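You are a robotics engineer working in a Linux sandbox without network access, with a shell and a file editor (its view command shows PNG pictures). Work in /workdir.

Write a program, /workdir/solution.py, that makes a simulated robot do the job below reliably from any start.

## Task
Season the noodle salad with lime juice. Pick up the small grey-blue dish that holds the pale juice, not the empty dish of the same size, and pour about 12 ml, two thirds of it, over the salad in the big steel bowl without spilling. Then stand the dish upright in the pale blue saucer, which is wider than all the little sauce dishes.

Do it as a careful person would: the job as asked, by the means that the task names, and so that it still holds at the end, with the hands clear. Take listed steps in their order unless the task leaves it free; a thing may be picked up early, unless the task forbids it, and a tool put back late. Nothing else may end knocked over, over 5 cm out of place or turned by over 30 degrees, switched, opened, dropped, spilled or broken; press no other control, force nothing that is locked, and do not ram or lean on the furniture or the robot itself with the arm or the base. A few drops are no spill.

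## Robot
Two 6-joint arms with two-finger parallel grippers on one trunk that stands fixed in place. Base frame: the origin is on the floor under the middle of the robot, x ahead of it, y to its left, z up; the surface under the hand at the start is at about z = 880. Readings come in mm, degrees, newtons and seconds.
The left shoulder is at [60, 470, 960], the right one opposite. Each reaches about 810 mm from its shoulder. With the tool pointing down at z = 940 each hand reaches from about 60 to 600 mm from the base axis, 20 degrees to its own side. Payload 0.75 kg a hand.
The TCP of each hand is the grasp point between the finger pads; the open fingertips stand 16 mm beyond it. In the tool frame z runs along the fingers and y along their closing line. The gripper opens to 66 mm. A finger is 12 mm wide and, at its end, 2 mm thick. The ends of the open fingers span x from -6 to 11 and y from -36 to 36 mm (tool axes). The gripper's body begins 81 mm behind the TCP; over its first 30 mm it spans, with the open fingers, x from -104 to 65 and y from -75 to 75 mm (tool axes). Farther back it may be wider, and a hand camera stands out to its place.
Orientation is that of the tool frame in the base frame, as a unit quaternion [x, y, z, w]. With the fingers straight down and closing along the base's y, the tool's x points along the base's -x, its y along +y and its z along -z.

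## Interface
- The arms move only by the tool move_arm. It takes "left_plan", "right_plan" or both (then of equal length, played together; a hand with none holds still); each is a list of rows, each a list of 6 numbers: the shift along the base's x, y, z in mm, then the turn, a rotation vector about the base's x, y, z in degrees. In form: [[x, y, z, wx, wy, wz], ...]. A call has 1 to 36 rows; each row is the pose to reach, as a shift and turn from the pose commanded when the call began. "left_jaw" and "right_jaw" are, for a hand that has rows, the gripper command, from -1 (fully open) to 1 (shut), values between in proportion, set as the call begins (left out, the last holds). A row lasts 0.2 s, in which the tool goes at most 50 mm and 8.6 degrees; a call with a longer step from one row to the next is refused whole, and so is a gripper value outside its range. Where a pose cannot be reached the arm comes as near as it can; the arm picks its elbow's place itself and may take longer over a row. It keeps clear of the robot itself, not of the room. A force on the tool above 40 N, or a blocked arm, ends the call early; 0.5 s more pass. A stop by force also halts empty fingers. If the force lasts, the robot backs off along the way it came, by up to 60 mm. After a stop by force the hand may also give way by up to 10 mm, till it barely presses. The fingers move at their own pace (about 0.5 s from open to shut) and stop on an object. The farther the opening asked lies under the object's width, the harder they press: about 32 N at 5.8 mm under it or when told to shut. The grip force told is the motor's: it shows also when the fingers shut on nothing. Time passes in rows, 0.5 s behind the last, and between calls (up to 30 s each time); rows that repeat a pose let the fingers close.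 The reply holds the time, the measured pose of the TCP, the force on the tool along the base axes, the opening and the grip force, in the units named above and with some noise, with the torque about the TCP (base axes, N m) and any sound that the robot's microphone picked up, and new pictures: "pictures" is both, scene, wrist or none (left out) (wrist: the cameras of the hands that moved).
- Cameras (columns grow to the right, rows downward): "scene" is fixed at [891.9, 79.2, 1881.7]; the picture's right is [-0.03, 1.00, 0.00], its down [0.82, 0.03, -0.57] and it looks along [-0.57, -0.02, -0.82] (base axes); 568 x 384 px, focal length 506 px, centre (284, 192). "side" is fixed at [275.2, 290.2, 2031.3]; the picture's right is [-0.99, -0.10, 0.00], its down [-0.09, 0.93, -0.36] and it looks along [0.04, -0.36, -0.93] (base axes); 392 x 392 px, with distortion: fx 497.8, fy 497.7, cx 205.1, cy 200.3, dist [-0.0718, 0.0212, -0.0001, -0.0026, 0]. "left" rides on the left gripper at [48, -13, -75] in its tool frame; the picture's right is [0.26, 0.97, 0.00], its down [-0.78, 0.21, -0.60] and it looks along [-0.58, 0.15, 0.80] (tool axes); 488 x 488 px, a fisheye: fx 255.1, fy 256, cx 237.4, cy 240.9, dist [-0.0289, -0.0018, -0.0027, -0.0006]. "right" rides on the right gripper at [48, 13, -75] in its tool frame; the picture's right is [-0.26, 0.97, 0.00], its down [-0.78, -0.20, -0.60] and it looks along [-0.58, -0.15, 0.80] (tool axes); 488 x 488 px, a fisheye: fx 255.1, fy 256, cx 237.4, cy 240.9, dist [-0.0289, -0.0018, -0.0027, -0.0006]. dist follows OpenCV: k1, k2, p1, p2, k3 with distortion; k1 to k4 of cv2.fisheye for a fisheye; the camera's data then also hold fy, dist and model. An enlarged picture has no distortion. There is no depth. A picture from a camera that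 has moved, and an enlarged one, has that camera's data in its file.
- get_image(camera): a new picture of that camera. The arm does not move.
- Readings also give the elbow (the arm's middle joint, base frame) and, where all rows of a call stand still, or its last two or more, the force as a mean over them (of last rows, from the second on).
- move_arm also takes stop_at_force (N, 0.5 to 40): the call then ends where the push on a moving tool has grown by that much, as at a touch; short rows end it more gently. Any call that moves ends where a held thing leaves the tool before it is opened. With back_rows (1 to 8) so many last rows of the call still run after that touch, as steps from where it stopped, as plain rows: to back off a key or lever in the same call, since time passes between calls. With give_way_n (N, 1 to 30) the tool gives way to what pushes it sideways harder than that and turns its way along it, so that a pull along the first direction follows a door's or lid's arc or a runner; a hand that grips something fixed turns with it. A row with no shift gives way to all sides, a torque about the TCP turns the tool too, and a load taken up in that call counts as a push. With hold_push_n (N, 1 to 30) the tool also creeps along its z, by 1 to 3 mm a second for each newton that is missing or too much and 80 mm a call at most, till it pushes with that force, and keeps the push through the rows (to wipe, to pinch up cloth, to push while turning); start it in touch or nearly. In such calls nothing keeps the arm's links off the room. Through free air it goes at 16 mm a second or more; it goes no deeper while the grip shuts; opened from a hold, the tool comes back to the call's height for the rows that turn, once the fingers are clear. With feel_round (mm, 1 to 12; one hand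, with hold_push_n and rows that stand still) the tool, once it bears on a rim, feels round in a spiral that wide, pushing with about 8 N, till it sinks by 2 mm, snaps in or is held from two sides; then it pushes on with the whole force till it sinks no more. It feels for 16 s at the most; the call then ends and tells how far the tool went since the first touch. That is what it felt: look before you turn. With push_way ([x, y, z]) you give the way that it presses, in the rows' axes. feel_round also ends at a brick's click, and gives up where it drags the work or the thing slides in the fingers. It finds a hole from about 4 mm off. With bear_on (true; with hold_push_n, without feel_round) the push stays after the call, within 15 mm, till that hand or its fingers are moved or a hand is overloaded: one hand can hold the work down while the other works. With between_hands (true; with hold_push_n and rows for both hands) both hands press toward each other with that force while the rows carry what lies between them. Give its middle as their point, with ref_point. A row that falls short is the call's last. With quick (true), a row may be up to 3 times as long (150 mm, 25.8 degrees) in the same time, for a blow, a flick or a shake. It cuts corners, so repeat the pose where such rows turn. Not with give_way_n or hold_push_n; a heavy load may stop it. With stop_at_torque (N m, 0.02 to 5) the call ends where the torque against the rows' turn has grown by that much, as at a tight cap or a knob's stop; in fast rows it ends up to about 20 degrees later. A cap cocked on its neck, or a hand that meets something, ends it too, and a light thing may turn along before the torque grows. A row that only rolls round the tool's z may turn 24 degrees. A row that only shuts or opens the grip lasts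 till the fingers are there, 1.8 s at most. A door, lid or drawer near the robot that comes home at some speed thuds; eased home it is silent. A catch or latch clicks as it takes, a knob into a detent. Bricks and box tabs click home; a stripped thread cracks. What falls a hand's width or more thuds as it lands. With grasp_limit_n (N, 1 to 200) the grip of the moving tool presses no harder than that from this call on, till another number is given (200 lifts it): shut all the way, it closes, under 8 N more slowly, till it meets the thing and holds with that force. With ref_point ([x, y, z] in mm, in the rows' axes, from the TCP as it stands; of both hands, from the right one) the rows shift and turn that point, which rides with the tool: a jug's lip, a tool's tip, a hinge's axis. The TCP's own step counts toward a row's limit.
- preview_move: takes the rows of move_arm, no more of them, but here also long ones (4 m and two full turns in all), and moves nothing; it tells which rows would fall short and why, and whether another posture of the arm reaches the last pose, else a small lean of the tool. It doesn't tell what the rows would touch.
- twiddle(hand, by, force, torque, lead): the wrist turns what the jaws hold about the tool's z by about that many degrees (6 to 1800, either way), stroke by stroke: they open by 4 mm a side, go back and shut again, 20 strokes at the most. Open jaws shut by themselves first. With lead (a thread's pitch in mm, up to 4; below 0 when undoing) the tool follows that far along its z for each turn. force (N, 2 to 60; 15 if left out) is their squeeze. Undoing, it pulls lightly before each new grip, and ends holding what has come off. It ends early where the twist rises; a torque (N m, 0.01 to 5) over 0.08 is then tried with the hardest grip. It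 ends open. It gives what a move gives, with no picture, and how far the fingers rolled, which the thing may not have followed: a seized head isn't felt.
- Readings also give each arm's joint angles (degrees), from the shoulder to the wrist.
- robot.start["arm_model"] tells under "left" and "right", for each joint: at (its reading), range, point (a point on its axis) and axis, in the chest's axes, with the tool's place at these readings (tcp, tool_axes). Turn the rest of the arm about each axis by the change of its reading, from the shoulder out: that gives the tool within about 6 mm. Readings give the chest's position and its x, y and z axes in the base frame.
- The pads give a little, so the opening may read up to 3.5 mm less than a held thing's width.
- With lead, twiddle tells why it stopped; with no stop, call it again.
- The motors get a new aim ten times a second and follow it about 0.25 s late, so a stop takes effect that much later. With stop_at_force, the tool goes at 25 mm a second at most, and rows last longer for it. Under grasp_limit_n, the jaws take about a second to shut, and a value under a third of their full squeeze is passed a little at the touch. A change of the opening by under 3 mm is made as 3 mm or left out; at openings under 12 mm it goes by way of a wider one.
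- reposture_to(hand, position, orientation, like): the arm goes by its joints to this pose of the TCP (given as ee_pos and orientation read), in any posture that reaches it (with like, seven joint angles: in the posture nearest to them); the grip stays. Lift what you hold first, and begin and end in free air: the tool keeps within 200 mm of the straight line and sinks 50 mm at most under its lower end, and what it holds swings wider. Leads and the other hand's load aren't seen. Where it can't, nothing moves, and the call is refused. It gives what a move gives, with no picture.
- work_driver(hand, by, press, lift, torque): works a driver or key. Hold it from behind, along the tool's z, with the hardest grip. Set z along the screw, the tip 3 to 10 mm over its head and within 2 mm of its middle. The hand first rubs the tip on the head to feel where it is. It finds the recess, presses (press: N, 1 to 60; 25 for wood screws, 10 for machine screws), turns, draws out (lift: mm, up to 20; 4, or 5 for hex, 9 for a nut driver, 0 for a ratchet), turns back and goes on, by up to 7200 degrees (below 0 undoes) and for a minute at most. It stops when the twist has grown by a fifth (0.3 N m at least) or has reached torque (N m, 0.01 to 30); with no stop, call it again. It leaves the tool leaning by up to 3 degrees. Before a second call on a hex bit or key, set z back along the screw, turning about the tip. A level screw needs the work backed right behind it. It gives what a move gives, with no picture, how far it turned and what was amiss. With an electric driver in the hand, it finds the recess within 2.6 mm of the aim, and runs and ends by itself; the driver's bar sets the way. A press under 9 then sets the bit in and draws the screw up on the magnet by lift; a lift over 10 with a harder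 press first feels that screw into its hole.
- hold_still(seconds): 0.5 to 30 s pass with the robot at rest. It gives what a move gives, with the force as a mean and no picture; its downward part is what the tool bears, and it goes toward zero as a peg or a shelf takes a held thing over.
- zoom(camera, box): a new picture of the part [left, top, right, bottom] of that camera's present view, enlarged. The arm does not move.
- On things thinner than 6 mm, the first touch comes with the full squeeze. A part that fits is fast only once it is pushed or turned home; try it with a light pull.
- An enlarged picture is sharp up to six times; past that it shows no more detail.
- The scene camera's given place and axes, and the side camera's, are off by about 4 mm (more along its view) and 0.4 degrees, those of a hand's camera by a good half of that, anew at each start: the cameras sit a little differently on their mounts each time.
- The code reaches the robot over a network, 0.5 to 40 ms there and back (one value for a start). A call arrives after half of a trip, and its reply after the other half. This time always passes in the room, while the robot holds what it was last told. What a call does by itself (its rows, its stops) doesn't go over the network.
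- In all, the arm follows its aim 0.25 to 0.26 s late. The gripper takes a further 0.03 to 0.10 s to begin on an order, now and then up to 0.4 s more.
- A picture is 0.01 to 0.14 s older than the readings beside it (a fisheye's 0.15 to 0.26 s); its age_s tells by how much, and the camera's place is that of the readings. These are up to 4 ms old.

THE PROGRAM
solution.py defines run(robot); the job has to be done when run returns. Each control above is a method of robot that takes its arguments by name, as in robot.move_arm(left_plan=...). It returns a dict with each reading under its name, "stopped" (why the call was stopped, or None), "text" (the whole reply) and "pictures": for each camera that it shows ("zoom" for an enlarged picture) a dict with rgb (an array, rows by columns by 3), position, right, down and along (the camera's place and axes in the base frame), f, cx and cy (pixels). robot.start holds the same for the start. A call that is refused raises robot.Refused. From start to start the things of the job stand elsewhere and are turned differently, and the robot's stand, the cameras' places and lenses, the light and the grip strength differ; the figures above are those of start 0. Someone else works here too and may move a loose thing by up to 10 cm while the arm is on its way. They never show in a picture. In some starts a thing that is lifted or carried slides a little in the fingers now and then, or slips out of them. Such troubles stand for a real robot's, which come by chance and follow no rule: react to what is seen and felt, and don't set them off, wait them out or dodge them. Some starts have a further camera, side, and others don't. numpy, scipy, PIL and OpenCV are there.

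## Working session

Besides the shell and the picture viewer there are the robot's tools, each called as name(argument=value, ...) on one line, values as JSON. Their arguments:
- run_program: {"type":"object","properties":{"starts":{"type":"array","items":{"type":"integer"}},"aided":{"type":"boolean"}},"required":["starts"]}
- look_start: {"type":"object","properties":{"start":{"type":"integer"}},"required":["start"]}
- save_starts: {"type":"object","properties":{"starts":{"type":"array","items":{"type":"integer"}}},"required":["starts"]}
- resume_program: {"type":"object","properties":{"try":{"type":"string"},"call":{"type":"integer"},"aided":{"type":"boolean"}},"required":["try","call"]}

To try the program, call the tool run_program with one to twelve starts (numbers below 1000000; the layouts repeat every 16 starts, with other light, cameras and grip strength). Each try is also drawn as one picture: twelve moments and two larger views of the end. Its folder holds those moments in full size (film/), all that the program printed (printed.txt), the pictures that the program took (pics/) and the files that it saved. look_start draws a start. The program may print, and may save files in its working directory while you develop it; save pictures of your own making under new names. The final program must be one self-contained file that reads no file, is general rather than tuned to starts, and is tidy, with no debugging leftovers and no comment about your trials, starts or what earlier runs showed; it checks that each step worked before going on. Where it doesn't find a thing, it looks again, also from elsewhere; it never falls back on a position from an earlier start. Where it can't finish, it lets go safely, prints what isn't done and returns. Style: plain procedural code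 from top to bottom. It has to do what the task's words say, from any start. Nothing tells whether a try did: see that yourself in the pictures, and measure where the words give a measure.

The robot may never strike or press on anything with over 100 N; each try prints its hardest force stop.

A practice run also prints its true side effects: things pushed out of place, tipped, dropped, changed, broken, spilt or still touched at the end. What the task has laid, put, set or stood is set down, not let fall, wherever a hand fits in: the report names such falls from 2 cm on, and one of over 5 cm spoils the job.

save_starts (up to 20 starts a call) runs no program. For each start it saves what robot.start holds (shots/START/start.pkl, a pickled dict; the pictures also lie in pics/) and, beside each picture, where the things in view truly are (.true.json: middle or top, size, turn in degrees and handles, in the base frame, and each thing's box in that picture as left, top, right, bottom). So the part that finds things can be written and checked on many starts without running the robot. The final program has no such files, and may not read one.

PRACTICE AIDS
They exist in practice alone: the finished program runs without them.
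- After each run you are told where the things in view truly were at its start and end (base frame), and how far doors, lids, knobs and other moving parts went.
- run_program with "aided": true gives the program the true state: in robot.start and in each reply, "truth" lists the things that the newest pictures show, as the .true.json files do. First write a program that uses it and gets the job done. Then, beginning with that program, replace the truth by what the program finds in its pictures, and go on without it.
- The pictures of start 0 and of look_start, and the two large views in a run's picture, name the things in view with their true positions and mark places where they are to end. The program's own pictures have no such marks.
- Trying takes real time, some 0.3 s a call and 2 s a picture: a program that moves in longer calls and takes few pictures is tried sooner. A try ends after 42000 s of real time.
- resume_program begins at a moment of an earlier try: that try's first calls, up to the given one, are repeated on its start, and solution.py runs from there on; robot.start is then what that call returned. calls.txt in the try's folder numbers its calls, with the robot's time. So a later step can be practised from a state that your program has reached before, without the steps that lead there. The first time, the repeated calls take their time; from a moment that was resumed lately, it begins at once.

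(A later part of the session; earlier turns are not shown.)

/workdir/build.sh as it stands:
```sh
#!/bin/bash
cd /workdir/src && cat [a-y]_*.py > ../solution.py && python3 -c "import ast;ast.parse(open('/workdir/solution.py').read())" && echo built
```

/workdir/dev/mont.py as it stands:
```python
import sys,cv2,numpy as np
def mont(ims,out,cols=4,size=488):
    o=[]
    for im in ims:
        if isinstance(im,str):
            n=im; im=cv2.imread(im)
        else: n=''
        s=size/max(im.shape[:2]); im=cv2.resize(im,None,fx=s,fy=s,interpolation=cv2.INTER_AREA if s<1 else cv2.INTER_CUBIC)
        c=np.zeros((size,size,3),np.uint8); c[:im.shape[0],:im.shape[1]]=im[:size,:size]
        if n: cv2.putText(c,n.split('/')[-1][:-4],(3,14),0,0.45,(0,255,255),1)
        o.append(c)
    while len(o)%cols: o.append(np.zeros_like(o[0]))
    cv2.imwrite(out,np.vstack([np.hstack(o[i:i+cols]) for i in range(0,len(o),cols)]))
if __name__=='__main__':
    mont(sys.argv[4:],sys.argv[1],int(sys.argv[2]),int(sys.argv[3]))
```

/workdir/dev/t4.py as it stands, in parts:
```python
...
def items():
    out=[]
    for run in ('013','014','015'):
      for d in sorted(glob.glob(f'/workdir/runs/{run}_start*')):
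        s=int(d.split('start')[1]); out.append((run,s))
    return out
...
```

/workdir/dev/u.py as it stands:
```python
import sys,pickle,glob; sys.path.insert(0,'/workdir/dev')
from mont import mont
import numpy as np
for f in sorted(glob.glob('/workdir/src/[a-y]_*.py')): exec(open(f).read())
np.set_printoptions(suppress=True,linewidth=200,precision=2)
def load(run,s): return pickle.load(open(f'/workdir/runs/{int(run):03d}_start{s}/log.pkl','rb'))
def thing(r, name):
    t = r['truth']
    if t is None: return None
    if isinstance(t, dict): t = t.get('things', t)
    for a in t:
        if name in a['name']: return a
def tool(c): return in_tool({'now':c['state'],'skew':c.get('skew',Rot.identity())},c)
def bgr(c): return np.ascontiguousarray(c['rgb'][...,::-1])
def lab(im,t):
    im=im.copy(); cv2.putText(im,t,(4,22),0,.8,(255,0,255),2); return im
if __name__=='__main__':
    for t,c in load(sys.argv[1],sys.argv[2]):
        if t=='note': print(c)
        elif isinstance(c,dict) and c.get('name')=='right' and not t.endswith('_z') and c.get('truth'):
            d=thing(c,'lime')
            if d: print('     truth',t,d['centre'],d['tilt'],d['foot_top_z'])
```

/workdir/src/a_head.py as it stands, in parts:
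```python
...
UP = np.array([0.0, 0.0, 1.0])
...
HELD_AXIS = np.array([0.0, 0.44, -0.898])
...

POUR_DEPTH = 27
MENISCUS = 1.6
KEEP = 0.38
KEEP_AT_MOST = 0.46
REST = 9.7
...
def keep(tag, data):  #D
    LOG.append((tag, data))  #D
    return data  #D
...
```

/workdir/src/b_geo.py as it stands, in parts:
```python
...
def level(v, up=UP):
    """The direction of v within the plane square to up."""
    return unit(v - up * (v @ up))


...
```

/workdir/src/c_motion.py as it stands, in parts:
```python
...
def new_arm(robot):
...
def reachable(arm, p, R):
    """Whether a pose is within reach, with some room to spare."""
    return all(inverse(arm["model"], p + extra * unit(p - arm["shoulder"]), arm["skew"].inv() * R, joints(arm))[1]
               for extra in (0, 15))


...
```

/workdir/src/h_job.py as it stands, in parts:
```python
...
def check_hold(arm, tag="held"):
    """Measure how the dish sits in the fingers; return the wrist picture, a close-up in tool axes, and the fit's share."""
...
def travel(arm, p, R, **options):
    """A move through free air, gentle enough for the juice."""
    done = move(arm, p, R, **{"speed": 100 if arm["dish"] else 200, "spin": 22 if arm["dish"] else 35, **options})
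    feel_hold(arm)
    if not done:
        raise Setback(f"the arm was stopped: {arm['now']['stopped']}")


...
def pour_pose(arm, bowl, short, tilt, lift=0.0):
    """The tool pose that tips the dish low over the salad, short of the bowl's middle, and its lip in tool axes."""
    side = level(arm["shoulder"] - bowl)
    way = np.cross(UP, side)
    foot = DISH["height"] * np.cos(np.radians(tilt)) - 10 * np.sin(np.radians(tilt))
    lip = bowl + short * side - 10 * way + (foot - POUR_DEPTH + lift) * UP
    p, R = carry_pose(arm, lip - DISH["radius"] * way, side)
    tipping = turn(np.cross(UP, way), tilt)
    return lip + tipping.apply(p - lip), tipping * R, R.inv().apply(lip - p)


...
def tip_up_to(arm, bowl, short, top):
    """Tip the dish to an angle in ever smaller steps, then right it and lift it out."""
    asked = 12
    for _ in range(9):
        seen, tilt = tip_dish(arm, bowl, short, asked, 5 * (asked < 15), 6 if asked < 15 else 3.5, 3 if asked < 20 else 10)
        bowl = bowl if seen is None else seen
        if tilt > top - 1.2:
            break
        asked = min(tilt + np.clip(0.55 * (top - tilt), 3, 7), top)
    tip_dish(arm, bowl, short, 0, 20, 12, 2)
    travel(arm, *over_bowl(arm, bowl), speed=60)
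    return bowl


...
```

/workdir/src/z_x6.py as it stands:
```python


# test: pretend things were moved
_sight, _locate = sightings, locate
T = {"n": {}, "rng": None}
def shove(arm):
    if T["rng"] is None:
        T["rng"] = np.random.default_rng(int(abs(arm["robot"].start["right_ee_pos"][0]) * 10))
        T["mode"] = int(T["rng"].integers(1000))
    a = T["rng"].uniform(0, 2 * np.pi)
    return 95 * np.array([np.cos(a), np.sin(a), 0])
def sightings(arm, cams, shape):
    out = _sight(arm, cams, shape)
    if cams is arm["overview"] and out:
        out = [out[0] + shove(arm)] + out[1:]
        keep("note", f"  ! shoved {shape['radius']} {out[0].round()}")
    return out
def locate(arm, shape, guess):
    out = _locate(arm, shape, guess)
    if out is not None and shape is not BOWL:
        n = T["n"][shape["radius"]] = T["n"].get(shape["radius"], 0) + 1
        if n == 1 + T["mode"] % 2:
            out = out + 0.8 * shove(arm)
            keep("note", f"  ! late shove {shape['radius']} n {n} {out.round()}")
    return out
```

```bash
cd /workdir/dev; python3 s.py 017 | sed 's/| END.*| END/| END/' | cut -c1-420; cat y2.py; python3 - <<'EOF'
from u import *
L=load('017',58)
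for i,(t,c) in enumerate(L):
    if isinstance(c,dict) and c.get('truth') and t!='start':
        out=[a for a in c['truth'] if 'herbs' in a['name'] and (np.hypot(a['centre'][0]-360,a['centre'][1]-120)>110 or a['centre'][2]>935)]
        if out: print(i,t,c['state']['time_s'],[a['centre'] for a in out],thing(c,'lime')['centre'] if thing(c,'lime') else None)
EOF
```

```text
== 017/52 
  depth sh20 in19 ti19 17 14 le15 pr14 do11
  tilt 2/1 13/14 20/21 27/28 32/32 34/34 0/1 | minq 0.44 | locs 11
   ! shoved 137.0 [271. 1. 976.] | ! shoved 31.8 [ 274. -409. 906.] | ! late shove 31.8 n 1 [ 287. -307. 908.] | ! the dish is no longer where it was seen | ! shoved 137.0 [415. 100. 976.] | LEFT [7.4 7.4 6.7] of 21.3 at 1.2 | ! shoved 45.6 [ 625. -326. 900.] | ! late shove 45.6 n 1 [ 540. -349. 901.] | END [ 2.7 -1.4 9.3] tilt 1.9 q 0.96 juice [6.923, 0.028] of 21.3
== 017/54 
  depth sh19 in19 ti19 in19 ti20 le19 in18 ti19 le19 pr18 do19
  tilt 2/4 0/0 11/11 18/18 24/25 30/30 33/33 2/2 0/1 11/11 18/18 24/25 31/31 34/34 36/36 3/2 | minq 0.24 | locs 12
   ! shoved 137.0 [401. -59. 976.] | ! shoved 31.8 [ 233. -397. 906.] | ! late shove 31.8 n 1 [ 401. -318. 908.] | ! the dish is no longer where it was seen | ! shoved 137.0 [305. -47. 976.] | LEFT [9.9 9.9 9.9] of 21.1 at 1.5 | LEFT [6.7 6.7 6.8] of 21.1 at 1.3 | ! shoved 45.6 [ 528. -191. 900.] | ! late shove 45.6 n 1 [ 602. -338. 901.] | END [1.8 1.1 9.3] tilt 1.9 q 0.93 juice [5.934, 0.02] of 21.1
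== 017/56 
  depth sh18 in17 ti18 le18 pr18 do15 pr16 do18
  tilt 1/1 12/12 18/19 25/26 30/30 32/33 34/35 1/1 | minq 0.42 | locs 12
   ! shoved 137.0 [461. 114. 976.] | ! shoved 31.8 [ 498. -158. 906.] | ! late shove 31.8 n 2 [380. -76. 907.] | ! the dish is no longer where it was seen | ! shoved 137.0 [329. -17. 976.] | LEFT [7.5 7.5 7.1] of 21.5 at 1.0 | ! shoved 45.6 [ 489. -166. 900.] | ! late shove 45.6 n 2 [ 483. -245. 899.] | END [0.9 0.3 9.2] tilt 1.7 q 0.70 juice [6.668, 0.039] of 21.5
== 017/58 
  depth sh22 in22 ti21 le22 pr22 do20 pr22 do22
  tilt 0/0 12/12 18/19 25/26 30/31 34/34 1/1 | minq 0.4 | locs 12
   ! shoved 137.0 [286. 127. 976.] | ! shoved 31.8 [265. 11. 906.] | ! late shove 31.8 n 2 [ 252. -151. 904.] | ! the dish is no longer where it was seen | ! shoved 137.0 [475. 145. 976.] | LEFT [8.2 7.9 7.8] of 20.9 at 0.7 | ! shoved 45.6 [ 624. -242. 900.] | ! late shove 45.6 n 2 [ 585. -234. 899.] | END [ 0.4 -0.2 9.1] tilt 2.3 q 0.78 juice [7.45, 0.037] of 20.9
== 017/60 
  depth sh18 in18 ti19 le18 pr19 do18 pr19 do19
  tilt 1/1 12/11 19/18 25/25 30/30 34/33 2/1 | minq 0.33 | locs 12
   ! shoved 137.0 [333. 98. 976.] | ! shoved 31.8 [ 564. -156. 906.] | ! late shove 31.8 n 2 [ 542. -163. 911.] | ! the dish is no longer where it was seen | ! shoved 137.0 [516. 95. 976.] | LEFT [7.8 7.9 7.9] of 21.3 at 0.6 | ! shoved 45.6 [ 593. -133. 900.] | ! late shove 45.6 n 2 [ 606. -303. 898.] | END [2.8 0.9 9. ] tilt 2.2 q 0.85 juice [7.467, 0.036] of 21.3
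== 017/62 
  depth sh20 in19 ti18 le18 pr19 do18 pr18 do17 19
  tilt 1/1 12/12 19/19 26/26 30/30 33/33 1/2 | minq 0.4 | locs 13
   ! shoved 137.0 [359. -16. 976.] | ! shoved 31.8 [ 340. -190. 906.] | ! late shove 31.8 n 2 [ 362. -186. 908.] | ! the dish is no longer where it was seen | ! shoved 137.0 [318. 19. 976.] | LEFT [9.1 9. 9. ] of 21.3 at 1.1 | ! shoved 45.6 [ 649. -310. 900.] | ! late shove 45.6 n 2 [ 530. -232. 902.] | END [3.2 0.2 8.9] tilt 2.2 q 0.85 juice [8.186, 0.034] of 21.3
from u import *
import os,re
A=pickle.load(open('salad.pkl','rb'))
run=sys.argv[1]; S=sorted(int(d.split('start')[1]) for d in glob.glob(f'/workdir/runs/{int(run):03d}_start*'))
def items(c,B): return [((x['name'][-7:],tuple(x['size'])),np.array(x['centre'])-B) for x in c['truth'] if 'centre' in x and np.linalg.norm((x['centre']-B)[:2])<130 and 'dish' not in x['name'] and 'bowl' not in x['name']]
P=pickle.load(open('salad2.pkl','rb')) if os.path.exists('salad2.pkl') else {}
LL={s:load(run,s) for s in S}
for s,L in LL.items():
    B=np.array(thing(L[0][1],'steel')['centre'])*[1,1,0]
    for t,c in L:
        if t in('pre','start','cal'):
            for k,p in items(c,B):
                if all(np.linalg.norm(p-q)>4 for q in P.setdefault(k,[])): P[k].append(p)
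for k,v in A.items(): P.setdefault(k,[np.array(v[0])])
pickle.dump(P,open('salad2.pkl','wb'))
for s,L in LL.items():
    B=np.array(thing(L[0][1],'steel')['centre'])*[1,1,0]; D={}
    for t,c in L:
        if t in('post','after','left') and c.get('truth'):
            for k,p in items(c,B):
                if k in P: D[k]=min(np.linalg.norm(p-q) for q in P[k])
    T=sorted([d for k,d in D.items() if 'tomato' in k[0]])[::-1]; O=sorted([(d,k[0][-4:]) for k,d in D.items() if 'tomato' not in k[0]])[::-1]
    N=[c for t,c in L if t=='note']
    print(s,*[n.strip()[2:] for n in N if n.startswith('  !')],f'n{len(T)} mean {np.mean(T or [0]):.0f}',np.array(T[:5]).round().astype(int),'other',[f'{d:.0f}{k}' for d,k in O[:3]],'top',max([float(n.split()[4]) for n in N if 'POUR' in n] or [0]),*[n.strip() for n in N if 'LEFT' in n])
252 loc 103.6 [[592.0, -75.0, 887.0]] [648.0, -302.0, 1026.0]
254 loc_z 103.6 [[592.0, -75.0, 887.0]] [648.0, -302.0, 1026.0]
256 presaucer 103.6 [[592.0, -75.0, 887.0]] [648.0, -302.0, 1026.0]
257 presaucer_z 103.6 [[592.0, -75.0, 887.0]] [648.0, -302.0, 1026.0]
261 presaucer 108.0 [[592.0, -75.0, 887.0]] [567.0, -218.0, 951.0]
262 presaucer_z 108.0 [[592.0, -75.0, 887.0]] [567.0, -218.0, 951.0]
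264 loc 108.0 [[592.0, -75.0, 887.0]] [567.0, -218.0, 951.0]
266 loc_z 108.0 [[592.0, -75.0, 887.0]] [567.0, -218.0, 951.0]
271 down 111.0 [[592.0, -75.0, 887.0]] [586.0, -240.0, 931.0]
272 down_z 111.0 [[592.0, -75.0, 887.0]] [586.0, -240.0, 931.0]
274 saucer_z 111.0 [[592.0, -75.0, 887.0]] [586.0, -240.0, 931.0]
280 loc 117.3 [[592.0, -75.0, 887.0]] [610.0, -293.0, 1030.0]
282 loc_z 117.3 [[592.0, -75.0, 887.0]] [610.0, -293.0, 1030.0]
284 presaucer 117.3 [[592.0, -75.0, 887.0]] [610.0, -293.0, 1030.0]
285 presaucer_z 117.3 [[592.0, -75.0, 887.0]] [610.0, -293.0, 1030.0]
289 presaucer 121.5 [[592.0, -75.0, 887.0]] [566.0, -215.0, 955.0]
290 presaucer_z 121.5 [[592.0, -75.0, 887.0]] [566.0, -215.0, 955.0]
292 loc 121.5 [[592.0, -75.0, 887.0]] [566.0, -215.0, 955.0]
294 loc_z 121.5 [[592.0, -75.0, 887.0]] [565.0, -215.0, 955.0]
298 down 125.5 [[592.0, -75.0, 887.0]] [550.0, -174.0, 924.0]
299 down_z 125.5 [[592.0, -75.0, 887.0]] [550.0, -174.0, 924.0]
301 saucer_z 125.5 [[592.0, -75.0, 887.0]] [549.0, -174.0, 924.0]
305 down 128.1 [[592.0, -75.0, 887.0]] [554.0, -169.0, 912.0]
306 down_z 128.1 [[592.0, -75.0, 887.0]] [555.0, -169.0, 912.0]
308 saucer_z 128.1 [[592.0, -75.0, 887.0]] [555.0, -169.0, 912.0]
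324 free 140.3 [[592.0, -75.0, 887.0]] [552.0, -172.0, 898.0]
325 free_z 140.3 [[592.0, -75.0, 887.0]] [552.0, -172.0, 898.0]
329 free 142.7 [[592.0, -75.0, 887.0]] [552.0, -172.0, 898.0]
330 free_z 142.7 [[592.0, -75.0, 887.0]] [552.0, -172.0, 898.0]
332 end_bowl 142.7 [[592.0, -75.0, 887.0]] [552.0, -172.0, 898.0]
```

```bash
cd /workdir/dev && python3 - <<'EOF'
from u import *
L=load('017',58); o=[]
for i,(t,c) in enumerate(L):
    if t in('tip','end_bowl') or (t=='left' and len(o)<8): o.append(lab(bgr(c),f"{t} {c['state']['time_s']}"))
    if t=='free':
        print([a for a in c['truth'] if 'herbs' in a['name']])
seen={}
for t,c in L:
    if isinstance(c,dict) and c.get('truth'):
        for a in c['truth']:
            if 'herbs' in a['name']: seen.setdefault(tuple(a['size']),[]).append((c['state']['time_s'] if 'state' in c else 0,tuple(a['centre'])))
for k,v in seen.items():
    w=[v[0]]+[b for a,b in zip(v,v[1:]) if np.linalg.norm(np.subtract(a[1],b[1]))>6]
    print(k,w[:6])
mont(o,'m.png',5,340)
EOF
```

```text
[{'name': 'pinch of chopped herbs', 'centre': [592.0, -75.0, 887.0], 'size': [38.0, 38.0, 11.0], 'yaw': 107.0, 'tilt': 180, 'foot_top_z': [881.0, 892.0]}]
[{'name': 'pinch of chopped herbs', 'centre': [592.0, -75.0, 887.0], 'size': [38.0, 38.0, 11.0], 'yaw': 107.0, 'tilt': 180, 'foot_top_z': [881.0, 892.0]}]
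(38.0, 40.0, 11.0) [(0, (328.0, 57.0, 903.0)), (76.7, (333.0, 61.0, 903.0))]
(35.0, 39.0, 11.0) [(0, (366.0, 54.0, 903.0))]
(41.0, 42.0, 11.0) [(0, (304.0, 76.0, 903.0))]
(38.0, 38.0, 11.0) [(0, (345.0, 80.0, 903.0)), (103.6, (592.0, -75.0, 887.0))]
(42.0, 43.0, 11.0) [(44.8, (402.0, 62.0, 903.0))]
(36.0, 40.0, 11.0) [(44.8, (382.0, 84.0, 903.0)), (76.7, (363.0, 79.0, 913.0))]
(46.0, 56.0, 40.0) [(56.0, (283.0, 110.0, 917.0))]
(39.0, 39.0, 11.0) [(56.0, (324.0, 100.0, 903.0)), (76.7, (333.0, 98.0, 903.0))]
```

View /workdir/dev/m.png

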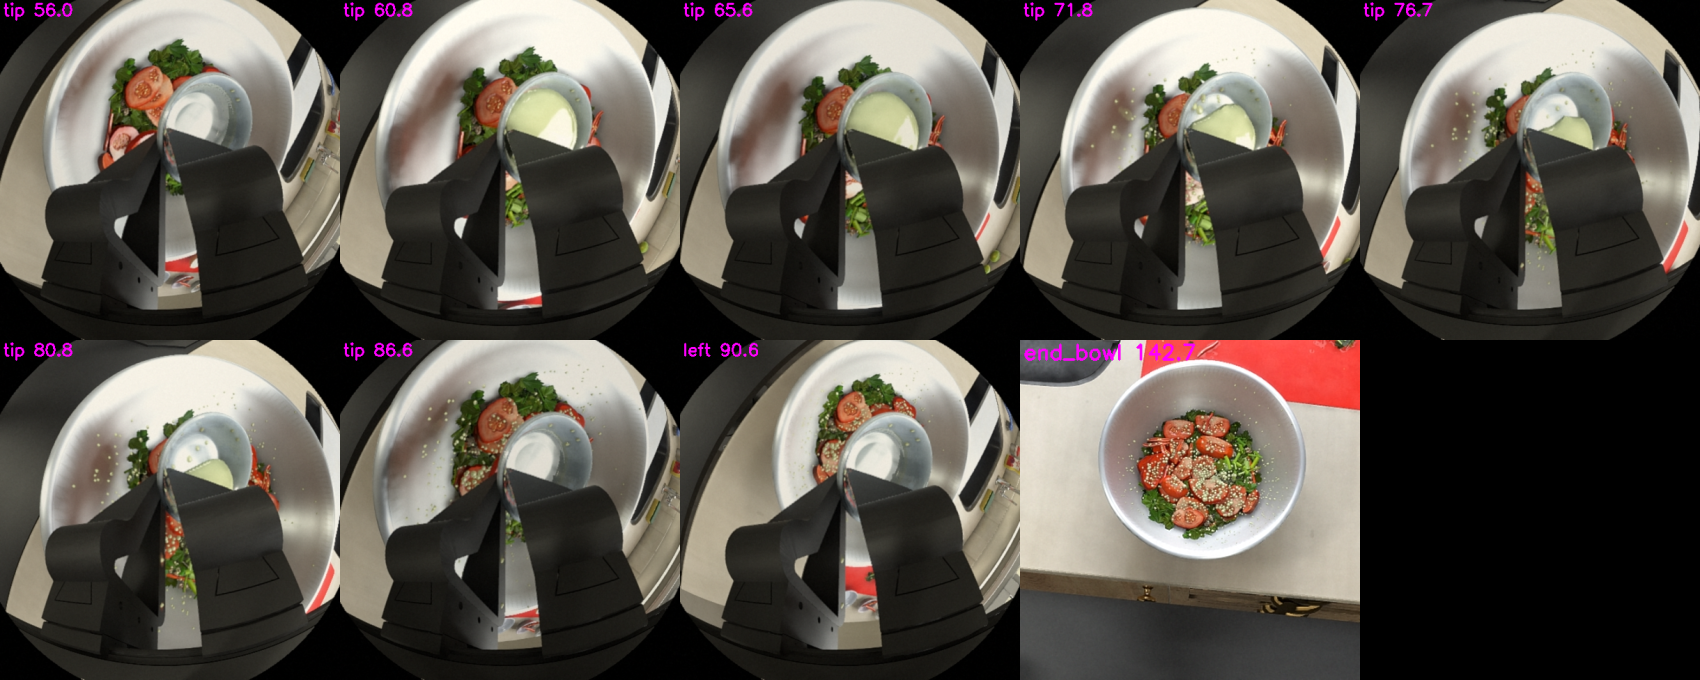

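```bash
cd /workdir/dev && cat > t5.py <<'EOF'
from u import *
o=[]
for run in sys.argv[1:]:
  for d in sorted(glob.glob(f'/workdir/runs/{run}_start*')):
    s=int(d.split('start')[1]); L=load(run,s)
    Z=[c for t,c in L if t=='end_bowl']
    if Z: o.append(lab(bgr(Z[-1]),f'{run}/{s}'))
    B=np.array(thing(L[0][1],'steel')['centre']); out=set()
    for t,c in L:
        if isinstance(c,dict) and c.get('truth'):
            for a in c['truth']:
                if 'centre' in a and any(w in a['name'] for w in('herbs','tomato','pork','noodles','chilli')) and 'dish' not in a['name'] and np.linalg.norm((a['centre']-B)[:2])>139 and a['centre'][2]<890:
                    out.add((a['name'],tuple((a['centre']-B)[:2]//10*10)))
    if out: print(run,s,[(n,int(p[0]),int(p[1])) for n,p in out])
mont(o,'m.png',7,250)
EOF
python3 t5.py 015 016 017 | cut -c1-300
```

```text
015 25 [('strip of chilli', 130, -120)]
017 58 [('pinch of chopped herbs', 230, -200)]
```

View /workdir/dev/m.png

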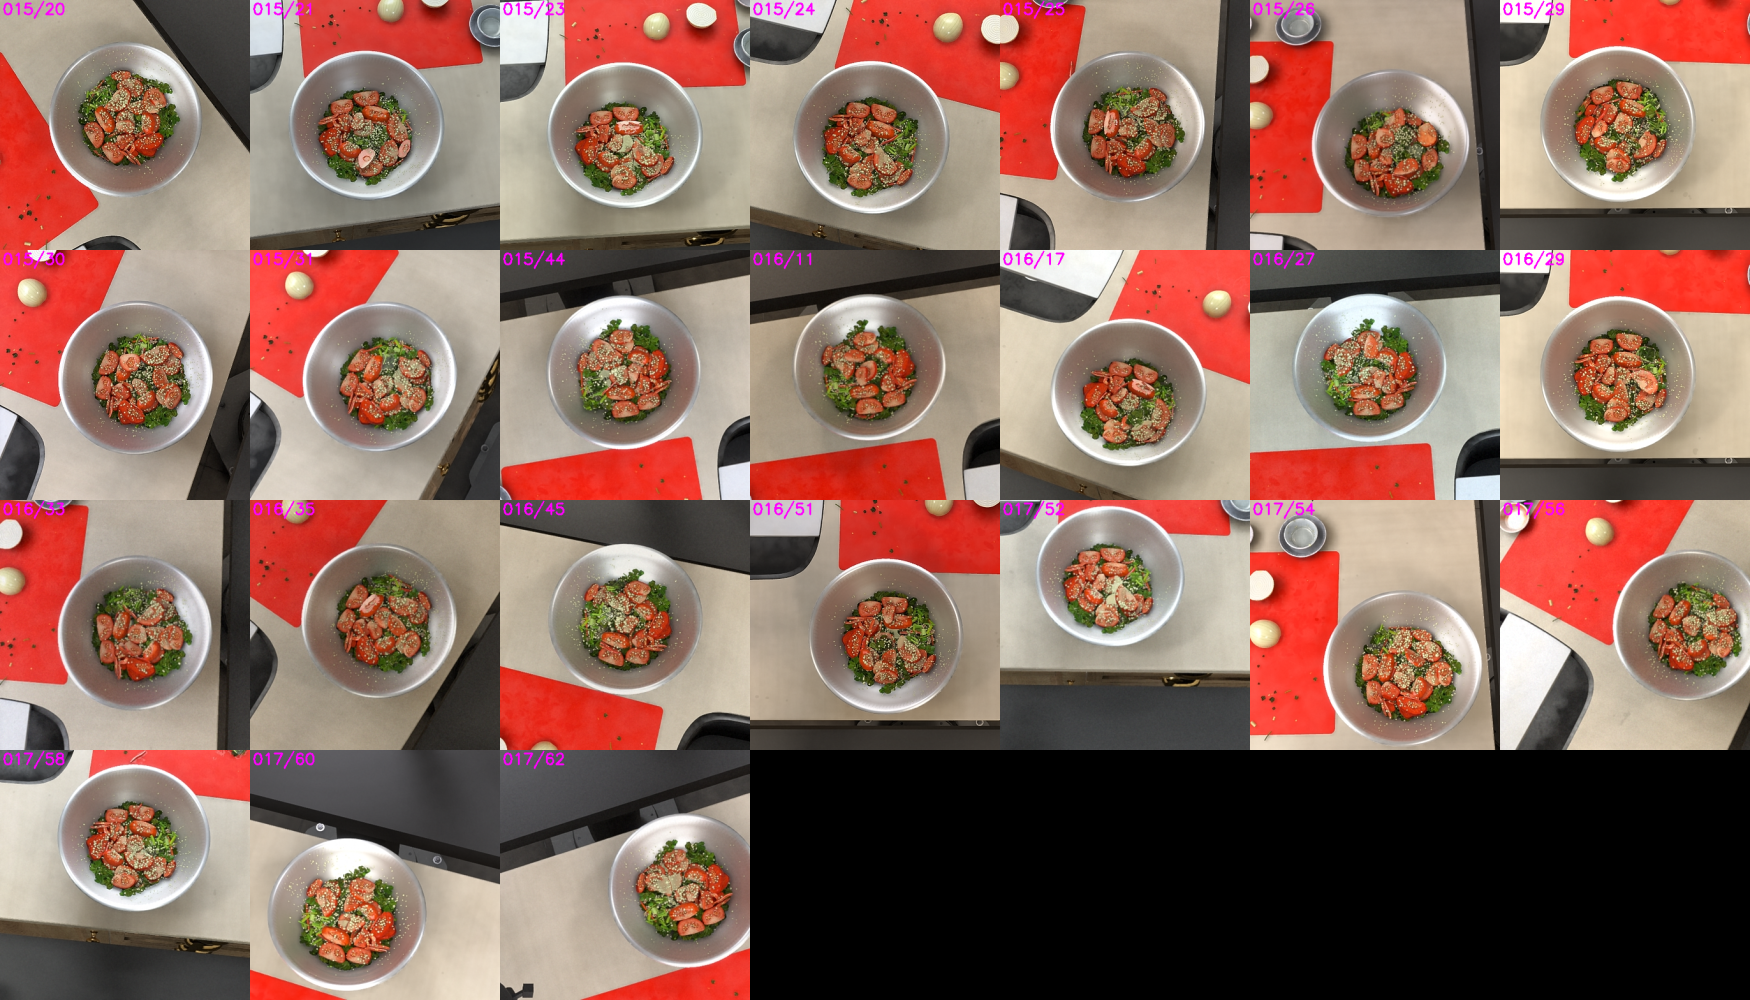

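```bash
cd /workdir/dev && cat ../src/z_x5.py; python3 y2.py 014 | cut -c1-200; python3 y2.py 015 | cut -c1-130;  python3 y2.py 016 | cut -c1-130
```

```text
def thing(r, name):
    return [a for a in r['truth'] if name in a['name']][0]
def survey(arm, bowl, tag):
    for off in ((-55, -50), (-55, 40), (35, 45), (40, -50)):
        p, R, lip = pour_pose(arm, bowl + np.r_[off, 0] + [20, 0, 0], 0, 0, 70)
        if reachable(arm, p, R):
            travel(arm, p, R)
            keep(tag, {'truth': arm['robot'].get_image(camera='scene')['truth']})
            keep(tag, {'truth': arm['robot'].get_image(camera='right')['truth']})
def tip2(arm, bowl, off, tilt, spin, hold, speed=40):
    off = np.r_[off, 0]
    p, R, lip = pour_pose(arm, bowl + off, 0, tilt, 0)
    travel(arm, p, R, speed=speed, spin=spin, point=lip, hold=hold)
    cam, near, _ = check_hold(arm, "tip")
    centre, axis, share = fit_rim(mask_held(arm, cam), BOWL, bowl, UP, (6, 3, 2, 1.2))
    keep("note", f"  bowl {centre.round(1)} tilt {angle(axis, UP):.1f} q {share:.2f}")
    if share > 0.3 and angle(axis, UP) < 4 and np.linalg.norm(centre - bowl) < 15: bowl = level_by(arm, centre, axis)
    up = hand(arm)[1].inv().apply(UP)
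    keep("note", f"  POUR asked {tilt:.1f} tilt {angle(arm['dish'][1], up):.1f}")
    return bowl
def job(robot, arm):
    pictures = robot.start["pictures"]
    arm["overview"] = [placed(arm, pictures[name], name) for name in ("scene", "side") if name in pictures]
    bowl = find_bowl(arm)
    calibrate_camera(arm, bowl)
    arm['spare grips'] = 0
    k = int(thing(robot.start, 'lime')['yaw'])
    v = OPT[min(OPT, key=lambda a: abs(a - k))]
    keep('note', f'  ! variant {v}')
    pick_up(arm, bowl)
    bowl = seek(arm, BOWL, "salad bowl", lambda place, attempt: over_bowl(arm, place, attempt))
    if v == 'fast': survey(arm, bowl, 'pre')
    for tilt, lift in ((0, 30), (12, 8)):
        seen, tilt = tip_dish(arm, bowl, 30, tilt, lift, 6, 3)
        bowl = bowl if seen is None else seen
    O = 30 * level(arm["shoulder"] - bowl)[:2]
    ring = lambda a, r=32: r * np.array([np.cos(np.radians(a)), np.sin(np.radians(a))]) + [10, -5]
    plan = {'fast': [(O, 16, 3, 3), (O, 35, 9, 12)],
            'slow': [(O, 17, 3, 3)] + [(O, t, 0.7, 6) for t in range(19, 36, 2)],
            'drizzle': [(ring(240), 17, 3, 3)] + [(ring(240 + 55 * i), t, 3, 8, 20) for i, t in enumerate((21, 23.5, 26, 29, 32, 35))],
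            'centre': [((15, 5), 17, 3, 3)] + [((15, 5), t, 3, 10) for t in range(20, 36, 3)]}[v]
    for step in plan:
        bowl = tip2(arm, bowl, *step)
    tip_dish(arm, bowl, 30, 0, 20, 10, 3)
    juice_left(arm)
    travel(arm, *over_bowl(arm, bowl), speed=60)
    survey(arm, bowl, 'post')
    close_up(arm, arm["overview"][-1], bowl, 220, "end_bowl")
    arm['poured'] = True
    stand_in_saucer(arm)
OPT = {140: 'fast', 57: 'slow', 131: 'drizzle', -172: 'centre'}
16 variant fast n12 mean 8 [28 18 10  8  7] other ['42illi', '14illi', '11pork'] top 35.9 LEFT [0.3 5.2 1.4] of 21.1
19 variant slow n14 mean 8 [29 23 21 14  7] other ['18erbs', '17illi', '14erbs'] top 35.7 LEFT [6.1 6.3 6.3] of 21.3
20 variant drizzle n12 mean 5 [13  9  7  6  6] other ['56illi', '24illi', '21illi'] top 36.4 LEFT [0.  1.4 4. ] of 21.3
22 variant centre n12 mean 15 [26 22 21 19 19] other ['89illi', '30illi', '29illi'] top 34.4 LEFT [11.3 11.3 11.3] of 21.1
32 variant fast n12 mean 8 [17 17  8  8  8] other ['36pork', '21illi', '18pork'] top 36.1 LEFT [7.1 6.5 6.5] of 21.1
35 variant slow n15 mean 7 [15 13 11  9  8] other ['36illi', '23illi', '22illi'] top 34.4 LEFT [1. 0. 0.] of 21.3
36 variant drizzle n15 mean 2 [8 7 4 2 1] other ['39illi', '12pork', '8illi'] top 36.5 LEFT [6.2 6.2 5.9] of 21.3
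38 variant centre n16 mean 8 [32 24 15 13 10] other ['26illi', '26illi', '25illi'] top 36.4 LEFT [6.7 6.9 7.1] of 21.5
17 n0 mean 0 [] other [] top 0
20 n6 mean 10 [15 14 13 11  4] other ['26erbs', '12illi', '4pork'] top 32.9 LEFT [7.7 7.7 7.8] of 21.3 at 1.0
21 n6 mean 15 [31 19 16 13  7] other ['27erbs', '9pork', '7illi'] top 33.4 LEFT [8.2 7.6 8.3] of 21.3 at 2.0
23 n6 mean 3 [4 3 3 3 2] other ['6illi', '4erbs', '4pork'] top 33.1 LEFT [8.1 7.9 8.1] of 20.9 at 0.9
24 n6 mean 6 [10  8  7  5  5] other ['11pork', '8erbs', '7illi'] top 35.8 LEFT [11.1 11.  10.8] of 21.3 at 0.8 LEFT [7.7 7.7 7.7] 
25 n6 mean 7 [11  9  9  7  3] other ['10illi', '8erbs', '6pork'] top 32.7 LEFT [7.9 7.9 7.7] of 21.3 at 0.9
26 n5 mean 28 [33 32 27 27 20] other ['21erbs', '13illi', '11erbs'] top 33.3 LEFT [8.2 8.2 8.2] of 21.3 at 0.7
29 the dish is no longer where it was seen n6 mean 7 [13 12  9  4  3] other ['34erbs', '20erbs', '8illi'] top 35.5 LEFT [6.5 6.  5
30 n6 mean 10 [18 17  8  7  6] other ['12erbs', '8illi', '7erbs'] top 32.3 LEFT [8.6 8.6 8.5] of 21.3 at 1.0
31 n6 mean 10 [19 12 11  9  4] other ['30erbs', '10pork', '8illi'] top 33.8 LEFT [8.6 8.6 8.6] of 21.1 at 0.4
35 the dish slipped out of the fingers n6 mean 10 [24 14  8  5  3] other ['15erbs', '8illi', '4erbs'] top 32.8 LEFT [9.  9.5 9.4] 
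44 n6 mean 15 [32 18 18 11  4] other ['28erbs', '12illi', '8erbs'] top 33.3 LEFT [7.1 7.1 7.2] of 21.3 at 1.0
11 the dish slid in the fingers n6 mean 10 [25  8  7  6  6] other ['9erbs', '8illi', '3erbs'] top 32.9 LEFT [8.  8.7 8. ] of 21.3 
17 n6 mean 12 [25 14 10  8  6] other ['23erbs', '8illi', '4pork'] top 32.6 LEFT [7.9 7.9 7.9] of 21.3 at 1.6
27 n7 mean 10 [14 13 12 12  6] other ['14erbs', '12erbs', '11illi'] top 33.1 LEFT [7.5 7.5 7.4] of 21.3 at 1.5
29 n6 mean 9 [13 12 12  7  6] other ['13erbs', '11pork', '7illi'] top 32.9 LEFT [7.9 7.7 7.9] of 20.9 at 1.0
33 n5 mean 5 [7 5 4 4 4] other ['23pork', '21pork', '8illi'] top 33.4 LEFT [9.3 9.1 9.1] of 21.3 at 0.7
35 n6 mean 10 [20 11  8  7  7] other ['16erbs', '9pork', '7illi'] top 32.8 LEFT [6.7 6.8 6.8] of 21.3 at 0.7
45 n6 mean 9 [22 10  8  6  5] other ['53erbs', '33erbs', '9illi'] top 33.6 LEFT [7.6 7.4 7.4] of 21.3 at 0.2
51 n6 mean 5 [14  5  4  3  2] other ['7illi', '7erbs', '5erbs'] top 32.9 LEFT [9.  8.9 9. ] of 21.3 at 0.4
```

```bash
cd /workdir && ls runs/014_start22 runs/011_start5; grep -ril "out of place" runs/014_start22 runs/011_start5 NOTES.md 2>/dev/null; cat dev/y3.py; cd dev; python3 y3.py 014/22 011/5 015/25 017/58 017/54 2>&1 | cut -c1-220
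```

```text
runs/011_start5:
calls.txt
film
film.png
log.pkl
pics
printed.txt
solution.py

runs/014_start22:
calls.txt
film
film.png
log.pkl
pics
printed.txt
solution.py
from u import *
def gap(run,s):
    L=load(run,s); out=[]
    for t,c in L:
        if t=='tip' and c.get('truth') and thing(c,'lime'):
            d=thing(c,'lime'); a=np.radians(d['tilt']); low=d['centre'][2]-13.5*np.cos(a)-22*np.sin(a)
            near=[(x['foot_top_z'][1],x['name'][-6:]) for x in c['truth'] if 'centre' in x and 'dish' not in x['name'] and 'bowl' not in x['name'] and np.linalg.norm((np.array(x['centre'])-d['centre'])[:2])<40]
            top=max(near) if near else (0,'')
            out.append(f"{d['tilt']}:{low:.0f}/{top[0]:.0f}{top[1][-2:]}")
    print(run,s,*out[1:])
if __name__=='__main__':
    for a in sys.argv[1:]: gap(*a.split('/'))
014 22 12:952/938bs 18:940/929li 20:937/924to 22:939/924to 27:947/924to 29:940/924to 32:942/936to 34:942/939to 5:953/939to
011 5 12:949/938bs 18:943/938bs 21:940/938bs 24:940/938bs 27:944/938bs 30:941/937bs 4:955/937bs 2:955/937bs 0:962/937bs
015 25 12:946/938bs 18:946/938bs 25:951/937bs 31:950/937bs 33:951/938bs 1:972/938bs
017 58 12:952/938bs 19:952/938bs 26:953/938bs 31:952/937bs 34:950/937bs 1:960/937bs
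017 54 0:974/938bs 11:955/938bs 18:947/938bs 25:949/938bs 30:947/937bs 33:949/937bs 2:964/937bs 1:974/937bs 11:955/937bs 18:947/937bs 25:946/937bs 31:949/937bs 34:947/937bs 36:948/937bs 2:963/937bs
```

View /workdir/runs/014_start22/film.png

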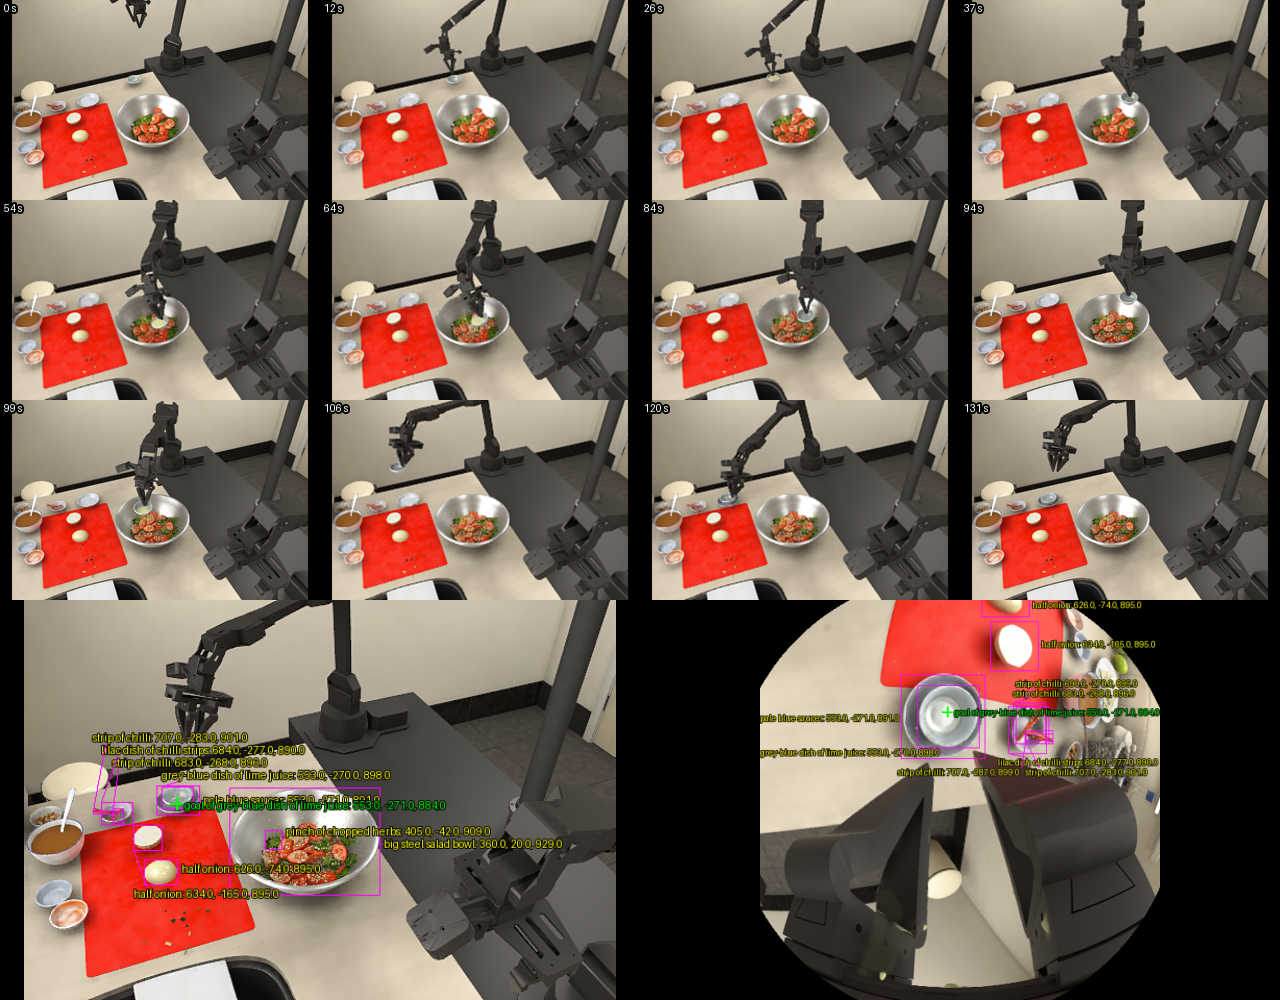

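```bash
cd /workdir/dev && cat > t6.py <<'EOF'
from u import *
import json
seen=set()
for s in range(16):
    st=pickle.load(open(f'/workdir/shots/{s}/start.pkl','rb'))
    T=json.load(open(glob.glob(f'/workdir/shots/{s}/**/*scene.true.json',recursive=True)[0]))
    B=np.array(thing({'truth':T},'steel')['centre'],float); B[2]=976
    if tuple(B) in seen: continue
    seen.add(tuple(B))
    class R: start=st
    arm=new_arm(R); arm['dish']=np.array([2.5,27,11.]),HELD_AXIS
    side=level(arm['shoulder']-B); way=np.cross(UP,side); row=[]
    for aside in (-20,0,20,45):
        row.append([next((sh for sh in range(-60,200,10) if reachable(arm,*pour_pose(arm,B+(aside+10)*way,sh,t,l)[:2])),None) for t,l in ((0,25),(18,0),(26,0),(36,0))])
    print(s,B,side.round(2),row)
EOF
python3 t6.py
```

```text
0 [360.  20. 976.] [-0.52 -0.85  0.  ] [[-60, -60, -60, -60], [-60, -60, -60, -60], [-60, -60, -60, -60], [-60, -60, -60, -60]]
1 [360. 170. 976.] [-0.42 -0.91  0.  ] [[40, 30, 30, 30], [40, 30, 30, 30], [40, 30, 30, 30], [50, 30, 30, 30]]
2 [410.  70. 976.] [-0.54 -0.84  0.  ] [[-20, -30, -30, -30], [-20, -30, -30, -30], [-20, -30, -30, -30], [-20, -30, -30, -30]]
7 [360.  70. 976.] [-0.49 -0.87  0.  ] [[-50, -60, -60, -60], [-50, -60, -60, -60], [-40, -60, -60, -60], [-40, -50, -60, -60]]
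9 [360. 120. 976.] [-0.45 -0.89  0.  ] [[0, -10, -10, -20], [0, -10, -10, -20], [0, -10, -10, -20], [0, -10, -10, -10]]
11 [410.  20. 976.] [-0.58 -0.81  0.  ] [[-60, -60, -60, -60], [-60, -60, -60, -60], [-60, -60, -60, -60], [-60, -60, -60, -60]]
```

```bash
cd /workdir && cp -r src src_old4 && python3 - <<'EOF'
def sub(f,a,b):
    s=open(f).read(); assert s.count(a)==1,(f,a,s.count(a)); open(f,'w').write(s.replace(a,b))
A='src/a_head.py';H='src/h_job.py'
sub(A,'POUR_DEPTH = 27\n','POUR_DEPTH = 27\nSWEEP_TILTS = [19, 33]\nSWEEP = [-22, 42]\n')
sub(H,'lip = bowl + short * side - 10 * way + (foot','lip = bowl + short * side + np.interp(tilt, SWEEP_TILTS, SWEEP) * way + (foot')
sub(H,'''6 if asked < 15 else 3.5, 3 if asked < 20 else 10)''','''6 if asked < 15 else 3, 3 if asked < 20 else 8)''')
sub(H,'''asked = min(tilt + np.clip(0.55 * (top - tilt), 3, 7), top)''','''asked = min(max(tilt + 3.8, 19), top)''')
sub(H,'for _ in range(9):\n        seen, tilt','for _ in range(10):\n        seen, tilt')
EOF
cat > src/z_x7.py <<'EOF'


_pour = pour
def pour(arm):
    _pour(arm)
    bowl = arm["last seen"]["salad bowl"]
    for off in ((-35, -50), (-35, 30), (45, 30), (50, -50)):
        p, R, lip = pour_pose(arm, bowl + np.r_[off, 0] + [20, 0, 0], 0, 0, 70)
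        if reachable(arm, p, R):
            travel(arm, p, R)
            keep('post', {'truth': arm['robot'].get_image(camera='scene')['truth']})
            keep('post', {'truth': arm['robot'].get_image(camera='right')['truth']})
    check_hold(arm)
EOF
./build.sh && cat src/z_x7.py >> solution.py
```

```text
built
```

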